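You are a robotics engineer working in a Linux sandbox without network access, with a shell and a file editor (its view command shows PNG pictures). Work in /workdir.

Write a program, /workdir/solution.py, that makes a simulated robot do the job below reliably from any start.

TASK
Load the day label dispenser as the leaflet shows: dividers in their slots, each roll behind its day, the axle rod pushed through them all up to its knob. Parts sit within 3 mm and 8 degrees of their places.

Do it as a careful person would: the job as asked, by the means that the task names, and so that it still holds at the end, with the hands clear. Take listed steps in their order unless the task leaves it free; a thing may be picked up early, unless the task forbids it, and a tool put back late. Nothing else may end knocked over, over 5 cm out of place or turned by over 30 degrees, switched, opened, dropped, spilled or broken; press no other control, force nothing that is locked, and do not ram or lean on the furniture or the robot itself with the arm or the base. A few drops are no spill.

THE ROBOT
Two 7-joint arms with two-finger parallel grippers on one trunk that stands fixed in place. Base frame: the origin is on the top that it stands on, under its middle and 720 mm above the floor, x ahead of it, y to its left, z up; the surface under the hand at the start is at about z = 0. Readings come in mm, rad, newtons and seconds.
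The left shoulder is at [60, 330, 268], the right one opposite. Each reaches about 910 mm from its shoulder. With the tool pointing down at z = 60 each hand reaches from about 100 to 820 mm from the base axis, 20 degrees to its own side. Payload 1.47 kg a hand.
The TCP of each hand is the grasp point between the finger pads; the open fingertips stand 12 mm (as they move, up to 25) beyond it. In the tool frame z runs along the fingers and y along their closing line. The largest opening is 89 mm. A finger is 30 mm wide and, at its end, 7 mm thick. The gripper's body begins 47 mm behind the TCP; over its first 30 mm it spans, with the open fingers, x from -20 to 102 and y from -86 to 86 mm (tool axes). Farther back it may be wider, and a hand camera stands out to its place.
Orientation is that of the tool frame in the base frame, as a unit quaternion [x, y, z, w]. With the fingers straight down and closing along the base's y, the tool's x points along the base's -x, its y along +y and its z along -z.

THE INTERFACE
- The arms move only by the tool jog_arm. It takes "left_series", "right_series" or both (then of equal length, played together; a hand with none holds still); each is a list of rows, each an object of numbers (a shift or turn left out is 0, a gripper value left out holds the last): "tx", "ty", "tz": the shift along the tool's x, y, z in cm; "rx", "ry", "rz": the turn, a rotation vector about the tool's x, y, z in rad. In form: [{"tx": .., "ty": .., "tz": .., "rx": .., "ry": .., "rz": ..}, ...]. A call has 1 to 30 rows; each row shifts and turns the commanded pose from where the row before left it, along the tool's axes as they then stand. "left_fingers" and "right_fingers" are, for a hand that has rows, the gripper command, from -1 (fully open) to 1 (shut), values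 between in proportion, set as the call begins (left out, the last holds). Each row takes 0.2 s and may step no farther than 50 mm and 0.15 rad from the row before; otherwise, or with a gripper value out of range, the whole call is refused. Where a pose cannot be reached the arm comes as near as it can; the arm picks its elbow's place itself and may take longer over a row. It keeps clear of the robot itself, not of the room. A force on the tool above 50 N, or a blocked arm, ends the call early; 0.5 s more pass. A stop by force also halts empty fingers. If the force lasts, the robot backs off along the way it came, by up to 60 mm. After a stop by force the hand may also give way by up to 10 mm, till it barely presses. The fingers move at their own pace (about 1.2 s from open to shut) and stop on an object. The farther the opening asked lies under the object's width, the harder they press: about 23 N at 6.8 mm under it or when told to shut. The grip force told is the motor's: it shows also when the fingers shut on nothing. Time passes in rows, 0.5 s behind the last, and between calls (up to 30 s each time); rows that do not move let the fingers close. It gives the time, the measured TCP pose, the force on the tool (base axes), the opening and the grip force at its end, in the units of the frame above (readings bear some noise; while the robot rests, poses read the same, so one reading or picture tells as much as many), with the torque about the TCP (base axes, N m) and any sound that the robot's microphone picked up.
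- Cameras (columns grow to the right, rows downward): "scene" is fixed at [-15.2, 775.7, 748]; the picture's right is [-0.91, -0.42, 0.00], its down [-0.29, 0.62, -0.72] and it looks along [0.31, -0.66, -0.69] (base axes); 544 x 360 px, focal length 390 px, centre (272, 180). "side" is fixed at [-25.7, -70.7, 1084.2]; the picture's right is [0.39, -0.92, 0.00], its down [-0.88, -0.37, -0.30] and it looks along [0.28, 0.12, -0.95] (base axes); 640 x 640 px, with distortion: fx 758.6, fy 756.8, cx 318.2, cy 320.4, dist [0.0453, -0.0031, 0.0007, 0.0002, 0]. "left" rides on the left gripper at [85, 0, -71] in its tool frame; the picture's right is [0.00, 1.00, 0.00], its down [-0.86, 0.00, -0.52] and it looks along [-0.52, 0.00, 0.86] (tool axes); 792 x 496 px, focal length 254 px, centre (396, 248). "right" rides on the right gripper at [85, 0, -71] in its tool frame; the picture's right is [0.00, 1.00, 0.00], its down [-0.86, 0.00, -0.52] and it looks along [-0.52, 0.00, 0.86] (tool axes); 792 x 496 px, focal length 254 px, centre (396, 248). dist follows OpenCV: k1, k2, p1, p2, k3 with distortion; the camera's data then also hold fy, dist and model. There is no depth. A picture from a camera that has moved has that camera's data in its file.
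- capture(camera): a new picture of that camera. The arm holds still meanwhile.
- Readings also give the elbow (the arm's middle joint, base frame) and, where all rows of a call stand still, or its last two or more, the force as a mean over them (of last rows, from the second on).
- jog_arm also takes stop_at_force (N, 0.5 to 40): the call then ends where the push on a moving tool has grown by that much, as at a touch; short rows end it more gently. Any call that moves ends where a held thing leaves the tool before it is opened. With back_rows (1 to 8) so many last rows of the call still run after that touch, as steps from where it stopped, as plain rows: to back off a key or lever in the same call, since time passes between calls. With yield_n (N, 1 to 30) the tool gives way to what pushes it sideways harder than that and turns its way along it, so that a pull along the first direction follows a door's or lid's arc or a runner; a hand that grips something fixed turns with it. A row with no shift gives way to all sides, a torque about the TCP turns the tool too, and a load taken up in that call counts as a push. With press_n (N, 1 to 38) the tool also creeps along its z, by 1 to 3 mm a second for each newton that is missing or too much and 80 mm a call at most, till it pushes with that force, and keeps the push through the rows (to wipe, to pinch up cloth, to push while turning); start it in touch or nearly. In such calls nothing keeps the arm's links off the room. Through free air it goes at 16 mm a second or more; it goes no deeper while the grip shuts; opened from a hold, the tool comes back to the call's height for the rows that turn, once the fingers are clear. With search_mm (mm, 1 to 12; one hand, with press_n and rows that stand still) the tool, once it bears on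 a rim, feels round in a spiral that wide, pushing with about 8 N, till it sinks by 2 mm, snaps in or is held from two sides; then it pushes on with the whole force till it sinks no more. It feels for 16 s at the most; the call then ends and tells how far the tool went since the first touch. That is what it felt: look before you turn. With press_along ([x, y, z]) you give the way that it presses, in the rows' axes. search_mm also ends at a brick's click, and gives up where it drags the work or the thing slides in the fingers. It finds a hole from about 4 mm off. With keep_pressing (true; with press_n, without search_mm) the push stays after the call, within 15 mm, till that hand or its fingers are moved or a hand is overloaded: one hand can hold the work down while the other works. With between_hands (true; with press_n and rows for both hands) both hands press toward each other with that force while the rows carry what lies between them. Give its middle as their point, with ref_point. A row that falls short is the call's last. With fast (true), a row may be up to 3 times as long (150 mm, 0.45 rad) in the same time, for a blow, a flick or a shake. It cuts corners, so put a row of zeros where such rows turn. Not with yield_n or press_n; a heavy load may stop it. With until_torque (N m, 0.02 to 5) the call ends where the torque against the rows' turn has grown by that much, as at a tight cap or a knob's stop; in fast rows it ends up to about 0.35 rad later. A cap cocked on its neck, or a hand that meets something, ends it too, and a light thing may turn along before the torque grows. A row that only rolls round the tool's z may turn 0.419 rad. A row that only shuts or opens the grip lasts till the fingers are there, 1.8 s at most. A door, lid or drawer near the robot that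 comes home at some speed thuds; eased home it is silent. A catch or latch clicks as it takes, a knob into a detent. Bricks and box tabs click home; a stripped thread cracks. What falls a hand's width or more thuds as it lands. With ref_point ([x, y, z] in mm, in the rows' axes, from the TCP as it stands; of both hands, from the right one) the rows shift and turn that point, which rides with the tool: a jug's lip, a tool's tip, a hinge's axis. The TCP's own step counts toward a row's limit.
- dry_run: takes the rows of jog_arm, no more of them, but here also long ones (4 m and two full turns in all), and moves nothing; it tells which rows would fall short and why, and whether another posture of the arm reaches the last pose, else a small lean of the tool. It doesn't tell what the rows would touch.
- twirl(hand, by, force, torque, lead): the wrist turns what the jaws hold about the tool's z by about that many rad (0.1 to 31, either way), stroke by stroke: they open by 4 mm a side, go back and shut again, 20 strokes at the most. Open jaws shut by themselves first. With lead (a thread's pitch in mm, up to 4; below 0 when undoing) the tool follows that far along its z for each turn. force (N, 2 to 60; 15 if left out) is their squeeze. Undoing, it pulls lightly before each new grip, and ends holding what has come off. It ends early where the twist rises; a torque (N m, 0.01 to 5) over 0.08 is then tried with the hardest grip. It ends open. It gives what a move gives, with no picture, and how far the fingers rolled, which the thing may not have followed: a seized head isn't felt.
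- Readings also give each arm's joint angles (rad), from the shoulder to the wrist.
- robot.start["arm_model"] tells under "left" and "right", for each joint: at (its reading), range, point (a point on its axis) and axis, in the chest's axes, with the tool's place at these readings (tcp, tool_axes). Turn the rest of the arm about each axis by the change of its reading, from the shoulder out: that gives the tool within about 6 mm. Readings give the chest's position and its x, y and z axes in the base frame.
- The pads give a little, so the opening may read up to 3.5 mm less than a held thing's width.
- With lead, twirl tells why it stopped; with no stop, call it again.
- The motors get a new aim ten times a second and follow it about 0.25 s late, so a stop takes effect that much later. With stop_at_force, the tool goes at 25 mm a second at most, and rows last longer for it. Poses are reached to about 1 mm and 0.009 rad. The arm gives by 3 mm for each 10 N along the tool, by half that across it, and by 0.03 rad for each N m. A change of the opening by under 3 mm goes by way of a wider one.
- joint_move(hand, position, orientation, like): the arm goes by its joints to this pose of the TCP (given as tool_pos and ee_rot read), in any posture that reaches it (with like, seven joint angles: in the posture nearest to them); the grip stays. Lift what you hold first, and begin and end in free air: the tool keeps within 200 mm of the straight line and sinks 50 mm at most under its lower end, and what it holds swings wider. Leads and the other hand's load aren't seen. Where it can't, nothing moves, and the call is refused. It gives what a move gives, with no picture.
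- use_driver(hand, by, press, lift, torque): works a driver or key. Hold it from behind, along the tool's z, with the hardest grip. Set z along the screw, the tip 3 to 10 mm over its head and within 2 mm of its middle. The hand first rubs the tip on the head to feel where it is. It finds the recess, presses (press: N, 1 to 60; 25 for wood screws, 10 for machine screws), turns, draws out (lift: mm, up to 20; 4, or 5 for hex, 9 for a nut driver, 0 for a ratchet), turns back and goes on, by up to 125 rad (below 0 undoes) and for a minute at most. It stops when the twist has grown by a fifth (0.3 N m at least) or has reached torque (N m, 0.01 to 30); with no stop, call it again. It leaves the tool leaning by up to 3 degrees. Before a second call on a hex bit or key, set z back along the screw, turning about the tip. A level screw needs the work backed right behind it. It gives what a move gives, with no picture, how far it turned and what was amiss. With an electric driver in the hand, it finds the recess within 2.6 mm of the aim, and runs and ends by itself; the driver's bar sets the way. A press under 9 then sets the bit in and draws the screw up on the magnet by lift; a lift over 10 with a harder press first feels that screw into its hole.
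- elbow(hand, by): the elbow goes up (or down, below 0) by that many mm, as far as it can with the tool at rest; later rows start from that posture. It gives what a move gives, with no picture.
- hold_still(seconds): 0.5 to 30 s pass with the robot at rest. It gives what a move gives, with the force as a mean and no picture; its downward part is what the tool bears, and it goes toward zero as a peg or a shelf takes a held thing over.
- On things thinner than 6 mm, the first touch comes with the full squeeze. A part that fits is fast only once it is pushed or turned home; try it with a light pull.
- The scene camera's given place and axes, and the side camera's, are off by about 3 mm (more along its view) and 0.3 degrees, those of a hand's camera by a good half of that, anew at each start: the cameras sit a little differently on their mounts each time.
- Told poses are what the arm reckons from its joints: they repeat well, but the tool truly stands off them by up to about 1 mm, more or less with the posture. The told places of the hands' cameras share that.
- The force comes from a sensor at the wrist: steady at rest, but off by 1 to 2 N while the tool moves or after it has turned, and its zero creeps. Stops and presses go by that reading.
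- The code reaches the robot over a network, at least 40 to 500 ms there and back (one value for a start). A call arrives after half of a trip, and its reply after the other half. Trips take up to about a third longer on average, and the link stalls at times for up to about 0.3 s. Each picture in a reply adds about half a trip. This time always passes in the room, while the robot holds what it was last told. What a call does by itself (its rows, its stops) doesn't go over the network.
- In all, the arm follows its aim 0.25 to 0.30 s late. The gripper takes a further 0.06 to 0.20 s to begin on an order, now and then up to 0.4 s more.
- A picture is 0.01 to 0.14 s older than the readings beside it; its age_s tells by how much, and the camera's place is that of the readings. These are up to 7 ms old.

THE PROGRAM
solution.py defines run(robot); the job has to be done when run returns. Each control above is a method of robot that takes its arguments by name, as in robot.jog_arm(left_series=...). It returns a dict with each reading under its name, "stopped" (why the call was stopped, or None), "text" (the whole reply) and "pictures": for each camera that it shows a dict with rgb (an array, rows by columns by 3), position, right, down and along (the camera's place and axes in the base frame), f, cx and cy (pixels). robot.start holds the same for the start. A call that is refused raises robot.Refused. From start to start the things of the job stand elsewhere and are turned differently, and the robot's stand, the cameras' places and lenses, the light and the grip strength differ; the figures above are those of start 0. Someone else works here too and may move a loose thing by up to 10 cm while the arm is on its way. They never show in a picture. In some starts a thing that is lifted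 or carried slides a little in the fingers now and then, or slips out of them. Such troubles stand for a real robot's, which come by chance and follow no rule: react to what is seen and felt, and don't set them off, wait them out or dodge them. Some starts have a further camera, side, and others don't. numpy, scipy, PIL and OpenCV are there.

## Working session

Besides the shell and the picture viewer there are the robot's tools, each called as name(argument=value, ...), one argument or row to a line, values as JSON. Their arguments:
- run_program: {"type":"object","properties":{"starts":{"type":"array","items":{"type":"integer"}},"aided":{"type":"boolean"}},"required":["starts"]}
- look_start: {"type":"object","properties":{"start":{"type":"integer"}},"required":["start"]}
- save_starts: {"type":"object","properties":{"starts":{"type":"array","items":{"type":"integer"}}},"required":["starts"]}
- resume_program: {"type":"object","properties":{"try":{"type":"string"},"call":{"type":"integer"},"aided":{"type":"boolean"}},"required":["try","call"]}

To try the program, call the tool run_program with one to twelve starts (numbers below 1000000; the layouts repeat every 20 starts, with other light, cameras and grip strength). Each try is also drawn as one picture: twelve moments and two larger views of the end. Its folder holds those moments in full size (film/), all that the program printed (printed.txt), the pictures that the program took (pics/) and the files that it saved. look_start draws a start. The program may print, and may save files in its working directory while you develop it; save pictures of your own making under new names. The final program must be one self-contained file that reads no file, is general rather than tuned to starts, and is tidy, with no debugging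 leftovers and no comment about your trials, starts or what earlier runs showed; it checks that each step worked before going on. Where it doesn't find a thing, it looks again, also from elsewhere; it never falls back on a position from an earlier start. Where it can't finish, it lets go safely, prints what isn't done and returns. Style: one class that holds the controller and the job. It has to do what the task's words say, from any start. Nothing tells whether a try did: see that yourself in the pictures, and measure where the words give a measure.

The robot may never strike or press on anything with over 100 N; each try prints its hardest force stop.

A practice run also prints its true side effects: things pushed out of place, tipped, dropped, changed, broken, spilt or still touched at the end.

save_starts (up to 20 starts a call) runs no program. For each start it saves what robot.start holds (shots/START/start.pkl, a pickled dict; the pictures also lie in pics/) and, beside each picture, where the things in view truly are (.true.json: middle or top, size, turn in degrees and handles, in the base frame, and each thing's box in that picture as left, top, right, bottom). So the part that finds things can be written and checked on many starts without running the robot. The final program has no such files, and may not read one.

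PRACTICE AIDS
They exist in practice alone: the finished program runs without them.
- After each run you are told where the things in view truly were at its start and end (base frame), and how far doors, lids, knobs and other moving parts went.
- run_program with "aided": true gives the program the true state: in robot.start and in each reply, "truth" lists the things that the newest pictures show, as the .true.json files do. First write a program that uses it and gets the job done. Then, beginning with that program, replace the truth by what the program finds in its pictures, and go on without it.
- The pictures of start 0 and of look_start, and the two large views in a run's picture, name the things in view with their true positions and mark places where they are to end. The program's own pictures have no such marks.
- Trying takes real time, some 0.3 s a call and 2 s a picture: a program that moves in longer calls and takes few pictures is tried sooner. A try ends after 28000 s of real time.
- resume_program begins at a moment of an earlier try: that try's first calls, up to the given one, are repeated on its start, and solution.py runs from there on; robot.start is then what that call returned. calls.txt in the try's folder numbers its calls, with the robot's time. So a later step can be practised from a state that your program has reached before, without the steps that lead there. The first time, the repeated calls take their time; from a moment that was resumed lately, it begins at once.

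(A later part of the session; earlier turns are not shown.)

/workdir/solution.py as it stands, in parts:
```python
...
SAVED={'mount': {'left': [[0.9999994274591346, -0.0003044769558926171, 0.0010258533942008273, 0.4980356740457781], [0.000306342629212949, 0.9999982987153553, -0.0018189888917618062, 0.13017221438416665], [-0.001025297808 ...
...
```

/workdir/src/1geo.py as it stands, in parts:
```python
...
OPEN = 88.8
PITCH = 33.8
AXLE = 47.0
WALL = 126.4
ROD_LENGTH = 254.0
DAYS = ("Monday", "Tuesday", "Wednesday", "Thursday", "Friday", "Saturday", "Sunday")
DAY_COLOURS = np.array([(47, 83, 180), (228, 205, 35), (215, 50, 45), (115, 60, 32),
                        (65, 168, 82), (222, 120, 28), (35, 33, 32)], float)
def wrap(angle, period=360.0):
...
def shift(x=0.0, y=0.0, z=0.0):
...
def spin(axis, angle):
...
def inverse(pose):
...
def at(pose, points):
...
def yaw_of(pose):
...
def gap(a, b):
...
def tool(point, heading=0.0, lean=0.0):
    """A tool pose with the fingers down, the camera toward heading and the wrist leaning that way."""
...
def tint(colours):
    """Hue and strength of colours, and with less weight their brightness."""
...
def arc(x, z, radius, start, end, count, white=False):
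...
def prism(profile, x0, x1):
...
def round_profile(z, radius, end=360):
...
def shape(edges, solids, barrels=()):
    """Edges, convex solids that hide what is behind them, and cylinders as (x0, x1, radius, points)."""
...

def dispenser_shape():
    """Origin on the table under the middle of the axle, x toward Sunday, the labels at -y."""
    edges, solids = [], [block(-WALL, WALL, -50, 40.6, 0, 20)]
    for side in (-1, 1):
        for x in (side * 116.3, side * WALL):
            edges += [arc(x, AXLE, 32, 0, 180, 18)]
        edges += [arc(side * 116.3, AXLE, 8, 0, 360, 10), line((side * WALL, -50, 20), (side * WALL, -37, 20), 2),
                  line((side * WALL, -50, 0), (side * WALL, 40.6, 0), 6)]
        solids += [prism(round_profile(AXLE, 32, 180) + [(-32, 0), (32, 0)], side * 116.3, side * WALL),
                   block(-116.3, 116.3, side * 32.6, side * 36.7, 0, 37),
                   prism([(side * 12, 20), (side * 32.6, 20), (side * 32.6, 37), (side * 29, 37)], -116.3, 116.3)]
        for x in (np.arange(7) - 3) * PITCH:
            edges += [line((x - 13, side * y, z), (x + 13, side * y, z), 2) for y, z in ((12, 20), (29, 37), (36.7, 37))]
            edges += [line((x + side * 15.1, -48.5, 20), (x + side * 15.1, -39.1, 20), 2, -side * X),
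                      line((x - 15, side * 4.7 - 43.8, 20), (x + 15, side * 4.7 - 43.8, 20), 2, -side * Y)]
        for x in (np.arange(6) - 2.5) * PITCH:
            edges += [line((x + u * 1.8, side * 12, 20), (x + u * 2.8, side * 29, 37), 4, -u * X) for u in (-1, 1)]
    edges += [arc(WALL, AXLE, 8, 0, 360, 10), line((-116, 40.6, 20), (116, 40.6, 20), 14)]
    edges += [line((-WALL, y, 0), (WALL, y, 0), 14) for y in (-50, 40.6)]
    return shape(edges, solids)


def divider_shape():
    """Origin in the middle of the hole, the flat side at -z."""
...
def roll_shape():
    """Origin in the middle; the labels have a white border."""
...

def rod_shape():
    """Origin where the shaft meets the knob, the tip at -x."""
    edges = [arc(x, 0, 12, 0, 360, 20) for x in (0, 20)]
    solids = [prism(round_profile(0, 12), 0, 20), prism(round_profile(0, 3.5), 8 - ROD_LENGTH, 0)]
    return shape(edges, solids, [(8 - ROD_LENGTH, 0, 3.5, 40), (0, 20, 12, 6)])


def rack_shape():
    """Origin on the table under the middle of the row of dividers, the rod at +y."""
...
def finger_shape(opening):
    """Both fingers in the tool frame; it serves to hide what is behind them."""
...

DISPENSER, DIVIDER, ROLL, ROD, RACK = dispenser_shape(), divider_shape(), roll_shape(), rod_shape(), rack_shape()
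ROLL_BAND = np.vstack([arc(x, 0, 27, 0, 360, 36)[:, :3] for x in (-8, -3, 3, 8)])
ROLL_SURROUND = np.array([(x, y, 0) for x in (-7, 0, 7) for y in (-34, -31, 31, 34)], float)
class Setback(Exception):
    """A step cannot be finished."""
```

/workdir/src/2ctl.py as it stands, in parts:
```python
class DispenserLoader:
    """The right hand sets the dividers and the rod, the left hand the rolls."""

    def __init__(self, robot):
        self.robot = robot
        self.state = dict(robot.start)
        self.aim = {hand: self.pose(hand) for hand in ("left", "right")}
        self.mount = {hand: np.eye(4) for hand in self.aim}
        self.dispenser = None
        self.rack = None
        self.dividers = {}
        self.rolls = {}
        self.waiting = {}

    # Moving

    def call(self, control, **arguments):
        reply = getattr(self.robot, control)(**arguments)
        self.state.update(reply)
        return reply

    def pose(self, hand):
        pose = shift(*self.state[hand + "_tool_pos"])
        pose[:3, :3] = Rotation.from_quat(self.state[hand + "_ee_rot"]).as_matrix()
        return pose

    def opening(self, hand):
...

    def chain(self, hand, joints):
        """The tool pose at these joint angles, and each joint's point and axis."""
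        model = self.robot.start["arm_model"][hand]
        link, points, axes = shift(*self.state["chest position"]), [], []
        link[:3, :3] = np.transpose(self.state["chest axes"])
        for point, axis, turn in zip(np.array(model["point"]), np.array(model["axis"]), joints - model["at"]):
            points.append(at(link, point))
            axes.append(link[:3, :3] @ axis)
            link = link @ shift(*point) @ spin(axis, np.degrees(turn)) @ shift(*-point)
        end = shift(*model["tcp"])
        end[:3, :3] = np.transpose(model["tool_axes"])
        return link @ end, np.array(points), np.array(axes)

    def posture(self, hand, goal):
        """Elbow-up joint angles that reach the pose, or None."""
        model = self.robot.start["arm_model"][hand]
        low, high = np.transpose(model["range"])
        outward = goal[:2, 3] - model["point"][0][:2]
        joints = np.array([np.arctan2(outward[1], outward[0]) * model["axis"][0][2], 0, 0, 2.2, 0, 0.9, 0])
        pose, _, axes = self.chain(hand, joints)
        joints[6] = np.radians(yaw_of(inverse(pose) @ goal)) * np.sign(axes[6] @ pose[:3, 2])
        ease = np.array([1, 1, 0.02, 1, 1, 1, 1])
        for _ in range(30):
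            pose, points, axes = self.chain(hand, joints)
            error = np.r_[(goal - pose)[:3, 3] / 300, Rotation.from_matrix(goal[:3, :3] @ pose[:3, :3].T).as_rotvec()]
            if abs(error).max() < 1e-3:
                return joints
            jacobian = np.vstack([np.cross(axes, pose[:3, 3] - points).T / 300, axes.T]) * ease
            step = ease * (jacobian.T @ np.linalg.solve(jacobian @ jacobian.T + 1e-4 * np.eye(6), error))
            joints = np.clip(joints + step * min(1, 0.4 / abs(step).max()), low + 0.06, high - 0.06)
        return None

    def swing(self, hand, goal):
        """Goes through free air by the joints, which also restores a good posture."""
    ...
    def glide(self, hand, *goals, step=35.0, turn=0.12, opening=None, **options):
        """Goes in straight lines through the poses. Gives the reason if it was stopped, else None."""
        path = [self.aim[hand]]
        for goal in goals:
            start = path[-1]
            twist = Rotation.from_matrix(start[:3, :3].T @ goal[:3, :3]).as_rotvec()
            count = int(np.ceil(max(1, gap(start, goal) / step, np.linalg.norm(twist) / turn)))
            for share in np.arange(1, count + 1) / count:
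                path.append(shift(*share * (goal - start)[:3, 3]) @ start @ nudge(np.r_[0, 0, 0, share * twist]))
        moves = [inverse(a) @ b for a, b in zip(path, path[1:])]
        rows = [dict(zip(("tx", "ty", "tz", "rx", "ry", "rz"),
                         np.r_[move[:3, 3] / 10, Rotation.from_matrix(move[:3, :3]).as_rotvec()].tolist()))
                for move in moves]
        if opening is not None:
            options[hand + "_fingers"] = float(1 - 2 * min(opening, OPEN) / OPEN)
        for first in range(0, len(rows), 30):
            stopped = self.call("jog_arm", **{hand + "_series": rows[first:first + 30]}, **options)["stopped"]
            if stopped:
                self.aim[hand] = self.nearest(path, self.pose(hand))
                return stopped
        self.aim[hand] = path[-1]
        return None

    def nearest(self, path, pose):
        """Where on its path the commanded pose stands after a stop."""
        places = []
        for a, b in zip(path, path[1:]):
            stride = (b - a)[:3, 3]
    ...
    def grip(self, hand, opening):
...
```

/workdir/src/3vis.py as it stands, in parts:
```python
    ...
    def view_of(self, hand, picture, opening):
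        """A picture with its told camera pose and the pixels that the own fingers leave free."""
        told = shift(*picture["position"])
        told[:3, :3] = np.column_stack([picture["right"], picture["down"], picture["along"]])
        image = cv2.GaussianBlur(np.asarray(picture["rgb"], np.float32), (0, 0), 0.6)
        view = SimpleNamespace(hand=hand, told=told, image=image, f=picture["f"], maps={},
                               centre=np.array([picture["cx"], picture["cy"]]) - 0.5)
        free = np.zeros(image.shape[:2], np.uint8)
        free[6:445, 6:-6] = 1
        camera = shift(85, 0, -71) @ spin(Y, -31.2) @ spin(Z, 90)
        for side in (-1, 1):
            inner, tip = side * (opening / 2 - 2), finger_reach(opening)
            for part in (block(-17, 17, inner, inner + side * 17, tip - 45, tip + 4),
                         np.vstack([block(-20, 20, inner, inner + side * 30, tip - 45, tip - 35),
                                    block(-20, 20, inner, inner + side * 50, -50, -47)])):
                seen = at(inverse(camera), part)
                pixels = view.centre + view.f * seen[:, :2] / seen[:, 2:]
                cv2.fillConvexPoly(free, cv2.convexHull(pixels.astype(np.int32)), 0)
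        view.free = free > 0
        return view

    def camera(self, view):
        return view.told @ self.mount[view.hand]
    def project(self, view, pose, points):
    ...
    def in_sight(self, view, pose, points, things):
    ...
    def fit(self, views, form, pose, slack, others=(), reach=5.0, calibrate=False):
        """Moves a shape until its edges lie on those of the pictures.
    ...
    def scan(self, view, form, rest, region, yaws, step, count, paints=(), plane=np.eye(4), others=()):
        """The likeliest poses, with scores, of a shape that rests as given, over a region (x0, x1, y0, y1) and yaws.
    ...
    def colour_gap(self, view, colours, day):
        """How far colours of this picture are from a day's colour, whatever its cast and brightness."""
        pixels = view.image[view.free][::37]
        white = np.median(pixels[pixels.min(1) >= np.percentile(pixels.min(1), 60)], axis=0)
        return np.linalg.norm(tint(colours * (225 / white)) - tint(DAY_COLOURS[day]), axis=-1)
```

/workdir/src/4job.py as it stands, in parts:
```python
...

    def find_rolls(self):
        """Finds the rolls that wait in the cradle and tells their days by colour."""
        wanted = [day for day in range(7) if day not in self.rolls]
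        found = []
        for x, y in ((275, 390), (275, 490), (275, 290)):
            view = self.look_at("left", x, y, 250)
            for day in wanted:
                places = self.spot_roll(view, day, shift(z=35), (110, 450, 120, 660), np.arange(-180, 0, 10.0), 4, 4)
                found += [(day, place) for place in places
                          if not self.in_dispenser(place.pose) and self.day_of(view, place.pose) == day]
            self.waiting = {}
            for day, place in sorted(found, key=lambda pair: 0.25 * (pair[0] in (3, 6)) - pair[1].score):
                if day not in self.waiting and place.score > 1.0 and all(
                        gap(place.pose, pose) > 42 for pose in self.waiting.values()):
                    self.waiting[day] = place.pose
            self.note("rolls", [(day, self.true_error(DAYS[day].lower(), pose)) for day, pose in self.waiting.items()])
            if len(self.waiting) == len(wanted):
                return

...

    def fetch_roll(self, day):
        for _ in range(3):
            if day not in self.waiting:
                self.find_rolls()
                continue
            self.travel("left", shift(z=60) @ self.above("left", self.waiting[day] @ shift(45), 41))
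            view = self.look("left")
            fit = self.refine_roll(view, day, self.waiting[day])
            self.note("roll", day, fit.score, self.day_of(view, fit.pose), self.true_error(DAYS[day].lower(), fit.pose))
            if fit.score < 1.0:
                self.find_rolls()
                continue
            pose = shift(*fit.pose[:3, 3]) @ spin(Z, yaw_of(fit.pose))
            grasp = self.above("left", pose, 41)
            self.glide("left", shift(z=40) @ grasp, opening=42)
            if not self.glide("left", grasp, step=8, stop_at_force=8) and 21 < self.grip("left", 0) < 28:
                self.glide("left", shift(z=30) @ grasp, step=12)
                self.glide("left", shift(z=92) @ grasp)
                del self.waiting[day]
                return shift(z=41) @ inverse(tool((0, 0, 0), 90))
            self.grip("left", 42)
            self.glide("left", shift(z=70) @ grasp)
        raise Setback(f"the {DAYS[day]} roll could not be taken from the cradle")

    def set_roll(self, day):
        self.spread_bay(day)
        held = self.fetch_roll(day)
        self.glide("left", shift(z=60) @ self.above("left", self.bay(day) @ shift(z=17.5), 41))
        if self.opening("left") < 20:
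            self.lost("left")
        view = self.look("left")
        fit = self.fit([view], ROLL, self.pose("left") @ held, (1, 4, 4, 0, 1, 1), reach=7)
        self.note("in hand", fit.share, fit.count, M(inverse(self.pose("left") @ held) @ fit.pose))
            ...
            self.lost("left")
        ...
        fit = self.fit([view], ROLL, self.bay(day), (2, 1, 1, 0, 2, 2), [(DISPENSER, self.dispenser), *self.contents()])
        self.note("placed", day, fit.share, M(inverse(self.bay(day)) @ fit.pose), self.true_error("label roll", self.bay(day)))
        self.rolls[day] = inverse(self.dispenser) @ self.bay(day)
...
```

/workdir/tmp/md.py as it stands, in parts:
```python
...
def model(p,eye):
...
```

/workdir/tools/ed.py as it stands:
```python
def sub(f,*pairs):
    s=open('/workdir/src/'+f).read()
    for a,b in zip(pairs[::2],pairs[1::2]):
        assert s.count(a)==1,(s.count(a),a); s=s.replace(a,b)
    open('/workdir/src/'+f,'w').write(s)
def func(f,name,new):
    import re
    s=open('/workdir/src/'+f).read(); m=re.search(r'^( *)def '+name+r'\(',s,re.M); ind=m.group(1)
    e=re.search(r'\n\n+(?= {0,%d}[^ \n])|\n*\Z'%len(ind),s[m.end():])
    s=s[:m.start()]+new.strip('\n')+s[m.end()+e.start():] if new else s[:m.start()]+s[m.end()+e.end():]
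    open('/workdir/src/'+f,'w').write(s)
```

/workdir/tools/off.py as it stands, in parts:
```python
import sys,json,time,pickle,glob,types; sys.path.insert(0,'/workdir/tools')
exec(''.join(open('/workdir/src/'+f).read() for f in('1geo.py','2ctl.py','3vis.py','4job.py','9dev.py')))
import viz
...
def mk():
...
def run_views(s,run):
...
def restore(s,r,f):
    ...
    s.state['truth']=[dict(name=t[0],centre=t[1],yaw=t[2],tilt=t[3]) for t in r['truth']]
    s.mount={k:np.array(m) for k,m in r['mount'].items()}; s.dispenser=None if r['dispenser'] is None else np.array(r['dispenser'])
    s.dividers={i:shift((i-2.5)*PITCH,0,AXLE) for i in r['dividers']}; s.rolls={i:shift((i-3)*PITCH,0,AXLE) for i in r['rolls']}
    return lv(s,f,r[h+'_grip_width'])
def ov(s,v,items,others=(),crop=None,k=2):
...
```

```bash
cd /workdir; cat > tmp/a.py <<'E'
exec(open('/workdir/tools/off.py').read())
s=mk(); R=[]
NB=SimpleNamespace(**{**vars(ROLL),'barrels':()})
for run in sorted(glob.glob('runs/012_start*')):
    for tag,f,r,h in run_views(s,run):
        if 'fetch_roll' in tag and 'find_rolls' not in tag:
            v=restore(s,r,f); cam=s.camera(v)[:3,3]
            T=[t for t in r['truth'] if 'label roll' in t[0] and abs(t[1][2]-35)<1.5]
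            cr=[t for t in r['truth'] if 'cradle' in t[0]]
            if not cr: continue
            yaw=wrap(cr[0][2]+90,180)-90
            poses={t[0]:shift(*t[1])@spin(Z,yaw) for t in T}
            for n,p in poses.items():
                c=at(inverse(p),cam); d=[x.lower() for x in DAYS].index(n.split()[0])
                if abs(c[1]-85)<25 and abs(c[0])<130:
                    o=[(ROLL,q) for m,q in poses.items() if m!=n]; out=[]
                    for form in (ROLL,NB):
                        ft=max((s.fit([v],form,p@shift(0.7,y+.5),(1.5,2,0.1,0,0,3),o,reach=3) for y in np.arange(-6,7,2.)),key=lambda f:f.share)
                        out+=[*at(inverse(p),ft.pose[:3,3])[:2],ft.share]
                    R.append((d,c[0],*out))
R=np.array(R); np.save('tmp/rolls.npy',R)
for name,sel in(('sun',R[:,0]==6),('thu',R[:,0]==3),('col',(R[:,0]!=6)&(R[:,0]!=3))):
    for a,b in((-130,-85),(-85,-55),(-55,0),(0,55),(55,130)):
        q=R[sel&(R[:,1]>a)&(R[:,1]<=b)]
        if len(q): print(name,a,b,len(q),'mean',np.round(q[:,2:].mean(0),2),'sd',np.round(q[:,2:].std(0),2),'max',np.round(abs(q[:,[3,6]]).max(0),1))
E
python3 tmp/a.py
```

```text
sun -55 0 7 mean [0.24 2.49 0.57 0.23 1.54 0.62] sd [0.62 1.37 0.04 0.68 1.53 0.04] max [4.8 4.9]
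sun 0 55 5 mean [0.24 0.86 0.58 0.24 1.39 0.62] sd [0.33 1.83 0.08 0.3  0.55 0.1 ] max [2.8 2.3]
sun 55 130 2 mean [0.24 0.52 0.49 0.24 0.49 0.51] sd [0.12 0.05 0.03 0.12 0.02 0.01] max [0.6 0.5]
thu 0 55 4 mean [0.08 0.48 0.56 0.15 0.59 0.56] sd [0.83 0.52 0.06 0.87 1.3  0.07] max [1.2 1.8]
thu 55 130 6 mean [0.14 0.55 0.61 0.15 0.61 0.6 ] sd [0.63 0.78 0.05 0.64 0.75 0.06] max [1.6 1.6]
col -130 -85 7 mean [-0.03  0.23  0.63 -0.05  0.37  0.6 ] sd [0.6  0.76 0.05 0.58 0.71 0.07] max [1.1 1.2]
col -85 -55 10 mean [-0.07 -0.28  0.51 -0.09 -0.3   0.51] sd [0.76 1.04 0.05 0.7  1.05 0.04] max [2.  2.3]
col -55 0 11 mean [0.14 1.68 0.62 0.16 1.54 0.64] sd [0.76 1.85 0.07 0.76 1.74 0.09] max [4.3 3.3]
col 0 55 34 mean [ 0.23 -0.26  0.62  0.28  0.42  0.61] sd [0.67 0.83 0.08 0.68 1.41 0.09] max [1.8 3.5]
col 55 130 10 mean [ 0.44 -0.15  0.54  0.43  0.19  0.53] sd [0.58 0.78 0.07 0.63 1.25 0.08] max [1.7 2.4]
```

```bash
cd /workdir; mkdir -p old && cp src/*.py old/ && rm src/base.py src/4job.py && cat > tmp/e.py <<'E'
import sys; sys.path.insert(0,'/workdir/tools')
from ed import *
func('2ctl.py','__init__','''
    def __init__(self, robot):
        self.robot = robot
        self.state = dict(robot.start)
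        self.aim = {hand: self.pose(hand) for hand in ("left", "right")}
        self.mount = {hand: np.eye(4) for hand in self.aim}
        self.held = {}
        self.dispenser = self.home = self.rack = None
        self.stock, self.waiting, self.mistaken = [], {}, []
        self.dividers, self.rolls = [], []
''')
func('2ctl.py','call','''
    def call(self, control, **arguments):
        reply = getattr(self.robot, control)(**arguments)
        self.state.update(reply)
        for hand, load in list(self.held.items()):
            if self.opening(hand) < 0.5 * load.width:
                del self.held[hand]
                raise Setback(f"the {load.name} slipped out of the {hand} hand")
        return reply
''')
sub('2ctl.py','''        """Goes in straight lines through the poses. Gives the reason if it was stopped, else None."""''',
'''        """Goes in straight lines through the poses. With stop_at_force, tells whether it touched something."""''',
'''                self.aim[hand] = self.nearest(path, self.pose(hand))
                return stopped
        self.aim[hand] = path[-1]
        return None
''','''                self.aim[hand] = self.nearest(path, self.pose(hand))
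                if "stop_at_force" not in options:
                    raise Setback(f"the {hand} hand was stopped on its way")
                return True
        if gap(path[-1], self.pose(hand)) > 6:
            raise Setback(f"the {hand} hand fell short of {np.round(path[-1][:3, 3])}")
        self.aim[hand] = path[-1]
        return False
''')
s=open('/workdir/src/2ctl.py').read()
s+='''
    def lift(self, hand, height, **options):
        self.glide(hand, shift(z=height) @ self.aim[hand], **options)

    def take(self, hand, name, form, pose, width):
        """Shuts the fingers on a part that stands at this pose. False if they do not hold its width."""
        if abs(self.grip(hand, 0) - width) > 1.2 + 0.1 * width:
            return False
        self.held[hand] = SimpleNamespace(name=name, form=form, pose=inverse(self.aim[hand]) @ pose,
                                          width=width, source=self.aim[hand])
        return True

    def release(self, hand, opening):
        del self.held[hand]
        self.grip(hand, opening)

    def carry(self, hand, *goals, **options):
        """Glides so that the held part goes through these poses."""
        return self.glide(hand, *[goal @ inverse(self.held[hand].pose) for goal in goals], **options)

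    def carried(self, hand):
        return self.pose(hand) @ self.held[hand].pose

    def reaches(self, hand, goal):
        """Whether the hand reaches the pose with room to spare."""
        inward = self.shoulder(hand) - goal[:2, 3]
        return self.posture(hand, shift(*inward * 12 / np.linalg.norm(inward)) @ goal) is not None

    def reachable(self, hand, goals):
        """The first of the poses that the hand reaches."""
        for goal in goals:
            if self.reaches(hand, goal):
                return goal
        raise Setback(f"the {hand} hand does not reach {np.round(goal[:3, 3])}")

    def above(self, hand, pose, distance):
        """A reachable tool pose at that distance from a part, with the fingers closing along its axis."""
        return self.reachable(hand, [pose @ tool((0, 0, 0), 90, lean) @ shift(z=-distance) for lean in range(0, 30, 5)])

    def rise(self, hand):
        """Lifts the hand, and what it holds, over the tops of all things."""
        missing = (170 if hand in self.held else 140) - self.aim[hand][2, 3]
        if missing > 10:
            self.lift(hand, missing)

    def park(self, hand):
        goal = tool((230, 520 if hand == "left" else -500, 260))
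        if gap(goal, self.aim[hand]) > 5:
            self.rise(hand)
            self.swing(hand, goal)

    def travel(self, hand, goal):
        """Takes the hand to a pose above the things, after the other hand has made room."""
        other = "left" if hand == "right" else "right"
        if abs(goal[1, 3] - self.aim[other][1, 3]) < 260:
            self.park(other)
        self.rise(hand)
        self.swing(hand, goal)

    def free_hand(self, preferred):
        return next(hand for hand in (preferred, "left", "right") if hand not in self.held)

'''
open('/workdir/src/2ctl.py','w').write(s)
sub('2ctl.py','''    def chain(self''','''    def shoulder(self, hand):
        return np.array(self.robot.start["arm_model"][hand]["point"][0][:2])

    def chain(self''','''outward = goal[:2, 3] - model["point"][0][:2]''','''outward = goal[:2, 3] - self.shoulder(hand)''')
sub('3vis.py','''        view.free = free > 0
''','''        view.free = free > 0
        sample = image[view.free][::37]
        view.white = np.median(sample[sample.min(1) >= np.percentile(sample.min(1), 60)], axis=0)
''','''        pixels = view.image[view.free][::37]
        white = np.median(pixels[pixels.min(1) >= np.percentile(pixels.min(1), 60)], axis=0)
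        return np.linalg.norm(tint(colours * (225 / white))''','''        return np.linalg.norm(tint(colours * (225 / view.white))''')
func('3vis.py','colour','''
    def colours(self, view, pose, points, things):
        """The colours at those points that are in sight."""
        column, row = np.round(self.project(view, pose, points[self.in_sight(view, pose, points, things)])).astype(int).T
        return view.image[row, column]
''')
sub('1geo.py','''def dispenser_shape():''','''def assembly(things):
    """One shape made of several, given as (shape, pose)."""
    edges = [np.hstack([at(pose, form.edges[:, :3]), form.edges[:, 3:6] @ pose[:3, :3].T,
                        form.edges[:, 6:9] @ pose[:3, :3].T, form.edges[:, 9:]]) for form, pose in things]
    return shape(edges, [at(pose, solid) for form, pose in things for solid in form.solids])


def dispenser_shape():''',
'''def rod_shape():
    """Origin where the shaft meets the knob, the tip at -x."""
    edges = [arc(x, 0, 12, 0, 360, 20) for x in (0, 20)]
    solids = [prism(round_profile(0, 12), 0, 20), prism(round_profile(0, 3.5), 8 - ROD_LENGTH, 0)]
    return shape(edges, solids, [(8 - ROD_LENGTH, 0, 3.5, 40), (0, 20, 12, 6)])
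''','''def rod_shape(length):
    """The knob with so much of the shaft. Origin where they meet, the tip at -x."""
    edges = [arc(x, 0, 12, 0, 360, 20) for x in (0, 20)]
    solids = [prism(round_profile(0, 12), 0, 20), prism(round_profile(0, 3.5), -length, 0)]
    return shape(edges, solids, [(-length, 0, 3.5, round(length / 6)), (0, 20, 12, 6)])
''','''DISPENSER, DIVIDER, ROLL, ROD, RACK = dispenser_shape(), divider_shape(), roll_shape(), rod_shape(), rack_shape()
''','''DISPENSER, DIVIDER, ROLL, RACK = dispenser_shape(), divider_shape(), roll_shape(), rack_shape()
ROD, KNOB = rod_shape(ROD_LENGTH - 8), rod_shape(1)
''')
E
python3 tmp/e.py
cat > src/4find.py <<'E'

    # Finding the things

    def look(self, hand):
        picture = self.call("capture", camera=hand)["pictures"][hand]
        return self.view_of(hand, picture, self.opening(hand))

    def look_from(self, hand, point, heading=0.0):
        self.travel(hand, self.reachable(hand, [tool(point, heading, lean) for lean in range(-15, 35, 10)]))
        return self.look(hand)

    def look_at(self, hand, x, y, distance):
        """A picture, as straight from above as the arm allows, with this place on the table clear of the fingers."""
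        stand = shift(0.31 * distance - 85, 0, 71 - 0.95 * distance)
        self.travel(hand, self.reachable(hand, [tool((x, y, 20), 0, lean) @ stand for lean in range(-15, 35, 10)]))
        if self.opening(hand) < OPEN - 5:
            self.grip(hand, OPEN)
        return self.look(hand)

    def slot(self, index):
        return self.dispenser @ shift((index - 2.5) * PITCH, 0, AXLE)

    def bay(self, day):
        return self.dispenser @ shift((day - 3) * PITCH, 0, AXLE)

    def axle(self, out):
        """The pose of the rod with its knob that far from the wall."""
        return self.dispenser @ shift(WALL + out, 0, AXLE)

    def seat(self, place):
        return self.rack @ shift((place - 2.5) * 40, 0, 35)

    def contents(self, dispenser):
        """What has been loaded so far, as (shape, pose), for this pose of the dispenser."""
        change = dispenser @ inverse(self.dispenser) if self.dividers else None
        return ([(DIVIDER, change @ self.slot(index)) for index in self.dividers]
                + [(ROLL, change @ self.bay(day)) for day in self.rolls])

    def around(self, pose):
        """The dispenser with all that it holds except the part at this pose."""
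        return [(DISPENSER, self.dispenser)] + [thing for thing in self.contents(self.dispenser) if gap(thing[1], pose) > 8]

    def in_hands(self):
        return [(load.form, self.carried(hand)) for hand, load in self.held.items()]

    def label_match(self, view, pose):
        """Above zero where the day labels show their colours, below zero where they should and do not."""
        patch = np.array([(x, y, 20) for x in np.linspace(-14, 14, 12) for y in np.linspace(-47.5, -40, 5)])
        score = 0.0
        for day in (0, 1, 2, 4, 5):
            colours = self.colours(view, pose, patch + (day - 3) * PITCH * X, [(DISPENSER, pose), *self.contents(pose)])
            if len(colours) >= 8:
                colour = np.median(colours[colours.min(1) <= np.percentile(colours.min(1), 60)], axis=0)
                expected = DAY_COLOURS[day] - DAY_COLOURS[day].mean()
                score += np.clip((colour - colour.mean()) @ expected / (expected @ expected) * 6 - 1, -1, 1) / 5
        return score

    def spot_dispenser(self, view, region):
        """Searches a picture for the dispenser with what it holds. Gives its pose, or None."""
        form, fits = assembly([(DISPENSER, np.eye(4)), *self.contents(np.eye(4))]), []
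        for guess in self.scan(view, form, np.eye(4), region, np.arange(0, 360 if self.dividers else 180, 3.0), 5, 12):
            for pose in (guess.pose, guess.pose @ spin(Z, 180)):
                fit = self.fit([view], form, pose, (4, 4, 3, 0, 0, 3))
                fit.merit = fit.share + 0.2 * self.label_match(view, fit.pose)
                if fit.count > 120:
                    fits.append(fit)
        best = max(fits, key=lambda fit: fit.merit, default=None)
        self.note("spot", best and (best.share, best.merit, best.count, self.true_error("dispenser", best.pose)))
        return shift(z=-best.pose[2, 3]) @ best.pose if best and best.share > 0.45 else None

    def find_dispenser(self, hand):
        """Looks for the dispenser all over the work area, from several places if need be."""
        for x, y in ((270, 90), (190, 60), (300, -30), (300, 210)):
            pose = self.spot_dispenser(self.look_at(hand, x, y, 300), (100, 430, -120, 300))
            if pose is not None:
                self.dispenser = pose
                return
        raise Setback("the dispenser was not found")

    def follow_dispenser(self, view):
        """Refines the dispenser's pose. False if it is not where it was."""
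        level = shift(z=-self.dispenser[2, 3]) @ self.dispenser
        fits = [self.fit([view], DISPENSER, pose, (3, 3, 0.7, 0, 0, 2), self.contents(pose) + self.in_hands())
                for pose in (level, level @ shift(PITCH), level @ shift(-PITCH))]
        self.note("follow", view.hand, [fit.share for fit in fits], fits[0].count, M(inverse(self.dispenser) @ fits[0].pose))
        if fits[0].share < 0.42 or fits[0].share < max(fit.share for fit in fits) - 0.03:
            return False
        self.dispenser = fits[0].pose
        return True

    def watch(self, hand):
        """A picture that must show the dispenser where it was."""
        view = self.look(hand)
        if not self.follow_dispenser(view):
            raise Setback("the dispenser is not where it was")
        return view

    def calibrate(self, hand):
        """Corrects the mount of a hand's camera from three views of the dispenser."""
        if self.dispenser is None:
            self.find_dispenser(hand)
        for _ in range(3):
            x, y = self.dispenser[:2, 3]
            views = [self.look_from(hand, (x, y, z), heading) for heading, z in ((-60, 150), (0, 200), (60, 150))]
            fits = [self.fit([view], DISPENSER, self.dispenser, (4, 4, 3, 0, 0, 2), reach=7) for view in views]
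            if min(fit.share for fit in fits) > 0.45:
                pose = shift(z=-fits[1].pose[2, 3]) @ fits[1].pose
                if sum(self.label_match(view, pose) - self.label_match(view, pose @ spin(Z, 180)) for view in views) < 0:
                    pose = pose @ spin(Z, 180)
                fit = self.fit(views, DISPENSER, pose, (4, 4, 0, 0, 0, 3), reach=7, calibrate=True)
                if fit.share > 0.5:
                    self.dispenser = fit.pose
                    return
                self.mount[hand] = np.eye(4)
            self.find_dispenser(hand)
        raise Setback("the dispenser was not seen clearly")

    def see_divider(self, view, pose, others, leans):
        """The best fit of a divider that stands in a slot at this pose, upright or leaning."""
        fits = [self.fit([view], DIVIDER, pose @ shift(z=-27) @ spin(Y, lean) @ shift(z=27), (0.6, 0.7, 0.8, 0, 1, 0.4),
                         others, reach=3) for lean in leans]
        best = max(fits, key=lambda fit: fit.share)
        best.offset = at(inverse(pose), best.pose[:3, 3])
        best.top = at(inverse(pose) @ best.pose, 32 * Z)[0]
        return best

    def see_loaded_divider(self, view, index):
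        fit = self.see_divider(view, self.slot(index), self.around(self.slot(index)), (0, -2, 2, -4, 4, -6, 6, -8, 8))
        self.note("divider", view.hand, index, fit.share, fit.offset, fit.top, self.true_error("divider", self.slot(index) @ shift(z=2.5)))
        return fit

    def find_rack(self):
        """Finds the rack and the places in it that hold a divider."""
        for point in ((290, -210, 230), (300, -330, 250), (300, -90, 250), (200, -160, 270)):
            view = self.look_from("right", point)
            guesses = self.scan(view, RACK, np.eye(4), (90, 430, -460, 30), np.arange(-180, 0, 3.0), 6, 8)
            best = max((self.fit([view], RACK, guess.pose, (4, 4, 1, 0, 0, 3)) for guess in guesses), key=lambda fit: fit.hits)
            if best.share > 0.45 and best.count > 80:
                self.rack = best.pose
                shares = [self.see_divider(view, self.seat(place), [(RACK, self.rack)], (-2, 0, 2)).share for place in range(6)]
                self.stock = sorted(np.argsort(shares)[len(self.dividers):])
                self.note("find rack", best.share, best.count, shares, self.stock)
                return view
        raise Setback("the divider rack was not found")

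    def spot_roll(self, view, day, rest, region, yaws, step, count=1):
        """The likeliest places of a day's roll, by its edges, its colour and its white borders."""
        if ("paint", day) not in view.maps:
            lines = cv2.morphologyEx(view.image.min(2), cv2.MORPH_TOPHAT, np.ones((7, 7)))
            lines = cv2.blur(cv2.dilate(np.clip(lines / 40 - 0.4, 0, 1), np.ones((2, 2))), (3, 3)) * view.free
            paint = cv2.blur(np.exp(-(self.colour_gap(view, view.image, day) / 0.3) ** 2), (3, 3)) * view.free
            view.maps["paint", day] = [(ROLL_BAND, 1.3 * paint), (ROLL_SURROUND, -0.4 * paint),
                                       (ROLL.edges[ROLL.edges[:, 9] > 0], 0.6 * lines)]
        return self.scan(view, ROLL, rest, region, yaws, step, count, view.maps["paint", day])

    def refine_roll(self, views, day, pose, margin, others=()):
        """Looks for a day's roll close to where it is thought to stand."""
        x, y, z = pose[:3, 3]
        region, yaws = (x - margin, x + margin, y - margin, y + margin), yaw_of(pose) + np.arange(-12, 13, 3.0)
        place = max((self.spot_roll(view, day, shift(z=z), region, yaws, 1.5)[0] for view in views), key=lambda place: place.score)
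        best = max((self.fit(views, ROLL, place.pose @ shift(0, y), (1.5, 2, 0.1, 0, 0, 3), others, reach=3)
                    for y in np.arange(-6, 7, 2.0)), key=lambda fit: fit.share)
        best.merit = place.score + best.share if self.day_of(views, best.pose, others) == day else 0.0
        return best

    def day_of(self, views, pose, others=()):
        """The day whose colour a roll at this pose shows most."""
        votes = np.zeros(7)
        for view in views:
            colours = self.colours(view, pose, ROLL_BAND, [(ROLL, pose), *others])
            votes += [np.exp(-(self.colour_gap(view, colours, day) / 0.2) ** 2).sum() for day in range(7)]
        return int(votes.argmax())

    def in_dispenser(self, pose):
        x, y, _ = at(inverse(self.dispenser), pose[:3, 3])
        return abs(x) < WALL + 5 and abs(y) < 50

    def spot_rolls(self, view, days):
        """Possible rolls in the cradle as (merit, day, pose). Dark ones and earlier mistakes count less."""
        found = []
        for day in days:
            for place in self.spot_roll(view, day, shift(z=35), (100, 470, 120, 680), np.arange(-180, 0, 10.0), 4, 4):
                if place.score > 0.8 and not self.in_dispenser(place.pose):
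                    fit = self.refine_roll([view], day, place.pose, 4.5)
                    mistakes = sum(other == day and gap(pose, fit.pose) < 12 for other, pose in self.mistaken)
                    if fit.merit > 1.6:
                        found.append((fit.merit - 0.3 * (day in (3, 6)) - 0.4 * mistakes, day, fit.pose))
        return found

    def find_rolls(self):
        """Finds the rolls that wait in the cradle and tells their days by colour."""
        days, found = [day for day in range(7) if day not in self.rolls], []
        for x, y in ((275, 390), (275, 490), (275, 290)):
            found += self.spot_rolls(self.look_at("left", x, y, 250), days)
            self.waiting, merits = {}, []
            for merit, day, pose in sorted(found, key=lambda entry: -entry[0]):
                if day not in self.waiting and all(gap(pose, other) > 42 for other in self.waiting.values()):
                    self.waiting[day] = pose
                    merits.append(merit)
            self.note("rolls", [(day, merit, self.true_error(DAYS[day].lower(), pose)) for merit, (day, pose) in zip(merits, self.waiting.items())])
            if len(merits) == len(days) and min(merits) > 1.7:
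                return
E
cat > src/5job.py <<'E'

    # Preparing

    def survey(self):
        for hand, side in (("right", -1), ("left", 1)):
            x, y, z = self.aim[hand][:3, 3]
            raised = shift(z=max(0, 350 - z)) @ self.aim[hand]
            self.glide(hand, raised, shift(min(x, 330) - x, side * max(side * y, 200) - y) @ raised)
        self.calibrate("right")
        self.find_rack()
        self.calibrate("left")
        self.find_rolls()

    def square_up(self):
        """Sets the dispenser down between cradle and rack, with its Sunday end toward the rod."""
        hand = self.free_hand("right")
        rack_edge = at(self.rack, [(-150, -55, 0), (-150, 135, 0)])[:, 1].max()
        cradle_edge = min((pose[1, 3] - 30 for pose in self.waiting.values()), default=rack_edge + 320)
        if self.home is None:
            self.home = shift(240, (rack_edge + cradle_edge) / 2) @ spin(Z, -90)
        for _ in range(5):
            turn = wrap(yaw_of(self.home) - yaw_of(self.dispenser))
            if gap(self.home, self.dispenser) < 25 and abs(turn) < 8:
                return
            outward = np.degrees(np.arctan2(*(self.dispenser[:2, 3] - self.shoulder(hand))[::-1]))
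            heading = 0 if abs(wrap(yaw_of(self.dispenser) + turn / 2 - outward)) < 90 else 180
            hold = inverse(self.dispenser) @ self.reachable(
                hand, [self.dispenser @ tool((x, 0, 41), heading) for x in (0, 35, -35, 70, -70)])
            self.travel(hand, shift(z=110) @ self.dispenser @ hold)
            self.grip(hand, OPEN)
            if self.follow_dispenser(self.look(hand)):
                self.shift_dispenser(hand, hold)
            if not self.follow_dispenser(self.look(hand)):
                self.find_dispenser(hand)
        raise Setback("the dispenser could not be turned toward the rod")

    def shift_dispenser(self, hand, hold):
        start = self.dispenser @ hold
        self.glide(hand, shift(z=50) @ start)
        if not self.glide(hand, start, step=8, stop_at_force=8) and 68 < self.grip(hand, 0) < 78:
            turn = wrap(yaw_of(self.home) - yaw_of(self.dispenser))
            there = shift(*(self.home - self.dispenser)[:2, 3], 6.5) @ self.dispenser
            for goal, step in ((shift(z=6.5) @ start, 5), (there @ hold, 5), (there @ spin(Z, turn / 2) @ hold, 5), (there @ spin(Z, turn) @ hold, 5)):
                if self.glide(hand, goal, step=step, turn=0.06, stop_at_force=20):
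                    break
            self.lift(hand, start[2, 3] - self.aim[hand][2, 3], step=3)
            self.dispenser = self.aim[hand] @ inverse(hold)
        self.grip(hand, OPEN)
        self.lift(hand, 110)

    # The dividers

    def fetch_divider(self):
        hold = tool((0, -4, 0), 90, 20) @ shift(z=-28)
        for _ in range(3):
            place = self.stock[0]
            self.travel("right", self.seat(place) @ shift(-35, 0, 72) @ hold)
            view = self.look("right")
            rack = self.fit([view], RACK, self.rack, (3, 3, 0.7, 0, 0, 2))
            self.rack = rack.pose
            fit = self.see_divider(view, self.seat(place), [(RACK, self.rack)], (0, -2, 2))
            self.note("rack", rack.share, rack.count, fit.share, fit.offset)
            if rack.share > 0.35 and fit.share > 0.45:
                divider = self.seat(place) @ shift(*fit.offset)
                self.glide("right", shift(z=50) @ divider @ hold, opening=20)
                if (not self.glide("right", divider @ hold, step=8, stop_at_force=8)
                        and self.take("right", "divider", DIVIDER, divider, 3.0)):
                    self.stock.remove(place)
                    self.lift("right", 20, step=10)
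                    self.lift("right", 72)
                    return
                self.grip("right", 20)
            self.find_rack()
        raise Setback("no divider could be taken from the rack")

    def measure_divider(self):
        """Corrects the divider's pose in the right hand by the left camera. Gives how far its foot was off."""
        view, load = self.look("left"), self.held["right"]
        fingers = finger_shape(load.width)
        hiding = [(fingers, self.pose("right")), *self.in_hands(), *self.contents(self.dispenser)]
        seen = self.fit([view], DISPENSER, self.dispenser, (0.5, 2, 2, 0, 0, 0.1), hiding)
        hand = seen.pose @ inverse(self.dispenser) @ self.pose("right")
        expected, others = hand @ load.pose, [(fingers, hand), (DISPENSER, seen.pose), *self.contents(seen.pose)]
        guesses = self.scan(view, DIVIDER, spin(Y, -90), (-12, 20, -14, 14), np.arange(-24, 25, 3.0), 2, 6,
                            plane=expected @ spin(Y, 90), others=others)
        fits = [self.fit([view], DIVIDER, pose, (0.3, 2, 2, 3, 0, 0), others, reach=3)
                for pose in [expected] + [guess.pose for guess in guesses]]
        best = max(fits, key=lambda fit: fit.hits * (1 - 0.5 * abs(fit.pose[:3, 1] @ expected[:3, 2])))
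        change = inverse(expected) @ best.pose
        change[0, 3] = 0
        self.note("held", seen.share, M(inverse(self.dispenser) @ seen.pose)[:3], best.share, best.count, M(change))
        if best.share < 0.35:
            return 0.0
        load.pose = load.pose @ change
        return gap(change @ shift(z=-27), shift(z=-27))

    def set_divider(self, index):
        if "right" not in self.held:
            self.fetch_divider()
        self.rise("left")
        self.swing("left", self.reachable("left", [self.slot(index) @ tool((-130, y, z), 180, 22)
                                                   for y, z in ((0, 105), (25, 115), (45, 130), (60, 150))]))
        self.grip("left", OPEN)
        self.carry("right", shift(z=80) @ self.slot(index))
        for x, y in ((0, 0), (0, 0), (0, 1), (0, -1), (1, 0), (-1, 0), (0, 2.5), (0, -2.5)):
            for _ in range(3):
                self.carry("right", shift(z=60) @ self.slot(index))
                self.watch("right")
                if self.measure_divider() < 3:
                    break
            goal = self.slot(index) @ shift(x, y)
            self.carry("right", shift(z=40) @ goal, shift(z=24) @ goal)
            self.carry("right", shift(z=-1.5) @ goal, step=2, stop_at_force=5)
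            self.note("seat", (x, y), (self.carried("right") - goal)[:3, 3], self.state["right_wrist_force"])
            if (self.carried("right") - goal)[2, 3] < 3:
                self.release("right", 6.3)
                self.dividers.append(index)
                self.lift("right", 36, step=6)
                self.lift("right", 36, opening=20)
                return
            self.lift("right", 30, step=10)
        raise Setback(f"divider {index + 1} does not go into its slot")

    def check_divider(self, index):
        for aside in (-35, 35):
            self.travel("right", self.above("right", self.slot(index) @ shift(aside), 100))
            fit = self.see_loaded_divider(self.watch("right"), index)
            if fit.share > 0.45 and fit.offset[2] < 3:
                return
        raise Setback(f"divider {index + 1} is not seen in its slot")

    def straighten(self, hand, index, bias):
        """Pinches a loaded divider by its top and leaves that top so far toward Sunday."""
        pinch = self.above(hand, self.slot(index) @ shift(bias), 53.2)
        self.glide(hand, shift(z=20) @ pinch, opening=24)
        if not self.glide(hand, pinch, step=4, stop_at_force=4):
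            self.grip(hand, 0)
            self.grip(hand, 6.5)
        self.note("straighten", index, bias, self.opening(hand))
        self.lift(hand, 12, step=3)
        self.lift(hand, 35)

    # The rolls

    def open_bay(self, day):
        """Stands up the dividers of a bay that lean into it."""
        hand = self.free_hand("left")
        for bias in (0.5, 1.2, 1.9, 2.6, 3.3, None):
            self.travel(hand, self.above(hand, self.bay(day), 100))
            view = self.watch(hand)
            leaning = [(index, side) for index, side in ((day - 1, -1), (day, 1))
                       if index in self.dividers and side * self.see_loaded_divider(view, index).top < -1.6]
            if not leaning:
                return
            if bias is None:
                raise Setback(f"the dividers keep leaning into the {DAYS[day]} bay")
            for index, side in leaning:
                self.straighten(hand, index, side * bias)

    def fetch_roll(self, day):
        for _ in range(4):
            if day in self.waiting:
                pose, views = self.waiting.pop(day), []
                for aside in (-90, 90):
                    self.travel("left", shift(z=60) @ self.above("left", pose @ shift(aside), 41))
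                    self.grip("left", 42)
                    views.append(self.look("left"))
                fit = self.refine_roll(views, day, pose, 12, [(ROLL, other) for other in self.waiting.values()])
                self.note("roll", day, fit.merit, fit.share, self.true_error(DAYS[day].lower(), fit.pose))
                if fit.merit > 1.6:
                    pose = shift(*fit.pose[:3, 3]) @ spin(Z, yaw_of(fit.pose))
                    grasp = self.above("left", pose, 41)
                    self.glide("left", shift(z=40) @ grasp)
                    if (not self.glide("left", grasp, step=8, stop_at_force=8)
                            and self.take("left", DAYS[day] + " roll", ROLL, grasp @ shift(z=41) @ inverse(tool((0, 0, 0), 90)), 24.8)):
                        self.lift("left", 30, step=12)
                        self.lift("left", 62)
                        return
                    self.grip("left", 42)
                self.mistaken.append((day, pose))
            self.find_rolls()
        raise Setback(f"the {DAYS[day]} roll could not be taken from the cradle")

    def set_roll(self, day):
        self.open_bay(day)
        if "left" not in self.held:
            self.fetch_roll(day)
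        self.park("right")
        self.glide("left", shift(z=60) @ self.above("left", self.bay(day) @ shift(z=17.5), 41))
        self.watch("left")
        goal = self.above("left", self.bay(day) @ shift(z=17.5), 41)
        self.glide("left", shift(z=52) @ goal)
        self.glide("left", goal, step=4, stop_at_force=4)
        self.note("lowered", M(inverse(goal) @ self.pose("left"))[:3])
        if gap(goal, self.pose("left")) > 4:
            raise Setback(f"the {DAYS[day]} roll does not go into its bay")
        self.release("left", 30)
        self.rolls.append(day)
        self.lift("left", 45)

    def see_loaded_roll(self, view, day):
        best = max((self.fit([view], ROLL, self.bay(day) @ shift(x), (1.5, 1, 1, 0, 2, 2), self.around(self.bay(day)), reach=3)
                    for x in (0, -2, 2)), key=lambda fit: fit.share)
        best.offset = at(inverse(self.bay(day)), best.pose[:3, 3])
        self.note("placed", day, best.share, M(inverse(self.bay(day)) @ best.pose), self.day_of([view], best.pose, self.around(self.bay(day))), self.true_error("label roll", self.bay(day)))
        return best

    def check_roll(self, day):
        for aside in (0, 30):
            self.travel("left", self.above("left", self.bay(day) @ shift(aside), 105))
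            view = self.watch("left")
            fit = self.see_loaded_roll(view, day)
            if fit.share > 0.35 and self.day_of([view], fit.pose, self.around(self.bay(day))) == day:
                return
        raise Setback(f"the {DAYS[day]} roll is not seen in its bay")

    # The rod

    def fetch_rod(self):
        hold = tool((-19, 0, 10), 180)
        view = self.find_rack()
        rod = self.fit([view], ROD, self.rack @ shift(115, 94.3, 28), (4, 2, 0.5, 0, 0.3, 1), [(RACK, self.rack)]).pose
        self.travel("right", shift(z=100) @ rod @ hold)
        self.grip("right", 60)
        fit = self.fit([self.look("right")], ROD, rod, (3, 2, 0.5, 0, 0.3, 0.5), [(RACK, self.rack)])
        self.note("rod", fit.share, M(inverse(rod) @ fit.pose), self.true_error("rod", fit.pose @ shift(-117)))
        if fit.share < 0.4:
            raise Setback("the rod is not seen in the rack")
        rod = shift(*fit.pose[:3, 3]) @ spin(Z, yaw_of(fit.pose))
        self.glide("right", shift(z=40) @ rod @ hold, opening=30)
        if self.glide("right", rod @ hold, step=8, stop_at_force=8) or not self.take("right", "rod", ROD, rod, 8.2):
            self.grip("right", 30)
            raise Setback("the rod could not be taken from the rack")
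        self.lift("right", 20, step=8)
        self.lift("right", 30)

    def measure_rod(self):
        """Corrects the rod's pose in the right hand by the left camera. Gives how far its tip was off."""
        view, expected = self.watch("left"), self.carried("right")
        fits = [self.fit([view], ROD, expected @ shift(-19) @ spin(Y, tilt) @ shift(19), (0.5, 0.2, 1, 0, 0.5, 0.1),
                         self.around(expected), reach=3) for tilt in np.arange(-9, 4, 0.75)]
        best = max(fits, key=lambda fit: fit.hits)
        self.note("held rod", best.share, best.count, M(inverse(expected) @ best.pose), self.true_error("rod", best.pose @ shift(-117)))
        self.held["right"].pose = inverse(self.pose("right")) @ best.pose
        return gap(best.pose @ shift(-ROD_LENGTH), expected @ shift(-ROD_LENGTH))

    def feed_rod(self, aside, lean):
        """Pushes the rod along the axle and gives way to side forces. Gives how far it still stands out."""
        rest, out = np.array(self.state["right_wrist_force"]), ROD_LENGTH + 15
        for _ in range(16):
            touched = self.carry("right", self.axle(max(out - 35, 38)) @ shift(0, *aside) @ lean, step=3, stop_at_force=4)
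            out = at(inverse(self.axle(0)), self.carried("right")[:3, 3])[0]
            force = (self.state["right_wrist_force"] - rest) @ self.dispenser[:3, :3]
            self.note("rod at", out, touched, force, aside, self.true_error("rod", self.axle(out) @ shift(-117)))
            if out < 42 or touched and np.linalg.norm(force[1:]) < max(1.5, 0.7 * force[0]):
                break
            aside = aside + 0.2 * force[1:]
        return out

    def insert_rod(self):
        lean, clear = spin(X, -20), ROD_LENGTH + 15
        if "right" not in self.held:
            self.fetch_rod()
        self.carry("right", shift(z=25) @ self.axle(clear) @ lean, step=20)
        self.rise("left")
        self.swing("left", self.dispenser @ tool((100, -25, 130), -90, 5))
        self.grip("left", OPEN)
        for aside in np.array([(0, 0), (0, 0), (0, 2.5), (0, -2.5), (2.5, 0), (-2.5, 0)], float):
            self.carry("right", self.axle(clear) @ lean, step=10)
            for _ in range(3):
                error = self.measure_rod()
                self.carry("right", self.axle(clear) @ shift(0, *aside) @ lean, step=10, turn=0.03)
                if error < 1.5:
                    break
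            self.swing("left", self.dispenser @ tool((-100, -25, 200), -90, 5))
            out = self.feed_rod(aside, lean)
            if out < 110:
                self.release("right", 30)
                self.lift("right", 50)
                return
            self.carry("right", self.carried("right") @ shift(clear - out), step=6)
            self.swing("left", self.dispenser @ tool((100, -25, 130), -90, 5))
        raise Setback("the rod does not go through the dispenser")

    def see_knob(self):
        """How far the knob of the inserted rod stands from the wall."""
        self.travel("right", self.above("right", self.axle(10), 110))
        self.grip("right", OPEN)
        view = self.watch("right")
        best = max((self.fit([view], KNOB, self.axle(out), (2, 0.5, 0.5, 0, 0, 0), [(DISPENSER, self.dispenser)], reach=3)
                    for out in range(0, 120, 3)), key=lambda fit: fit.hits)
        out = at(inverse(self.axle(0)), best.pose[:3, 3])[0]
        self.note("knob", best.share, best.count, out, self.true_error("rod", self.axle(0) @ shift(-117)))
        if best.share < 0.3:
            raise Setback("the knob of the rod is not seen")
        return out

    def push_rod(self):
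        """Pushes the rod home with the shut fingers behind its knob."""
        push, out = tool((35, 0, 18), 180), self.see_knob()
        for force in (4, 6, 8):
            start = self.axle(out + 12) @ push
            self.travel("right", shift(z=60) @ start)
            self.grip("right", 0)
            if not self.glide("right", start, step=8, stop_at_force=5):
                self.glide("right", self.axle(-3) @ push, step=3, stop_at_force=force)
                self.note("pushed", M(inverse(self.axle(0) @ push) @ self.pose("right"))[:3])
            self.glide("right", self.aim["right"] @ shift(-10))
            out = self.see_knob()
            if out < 1.8:
                return
        raise Setback(f"the knob of the rod stays {out:.0f} mm from the wall")

    # The whole job

    def inspect(self):
        """Looks at each divider between its rolls and stands up those that lean too far."""
        for index in self.dividers:
            for bias in (0.0, 0.7, 1.4, None):
                self.travel("left", self.above("left", self.slot(index), 105))
                view = self.watch("left")
                self.see_loaded_roll(view, index)
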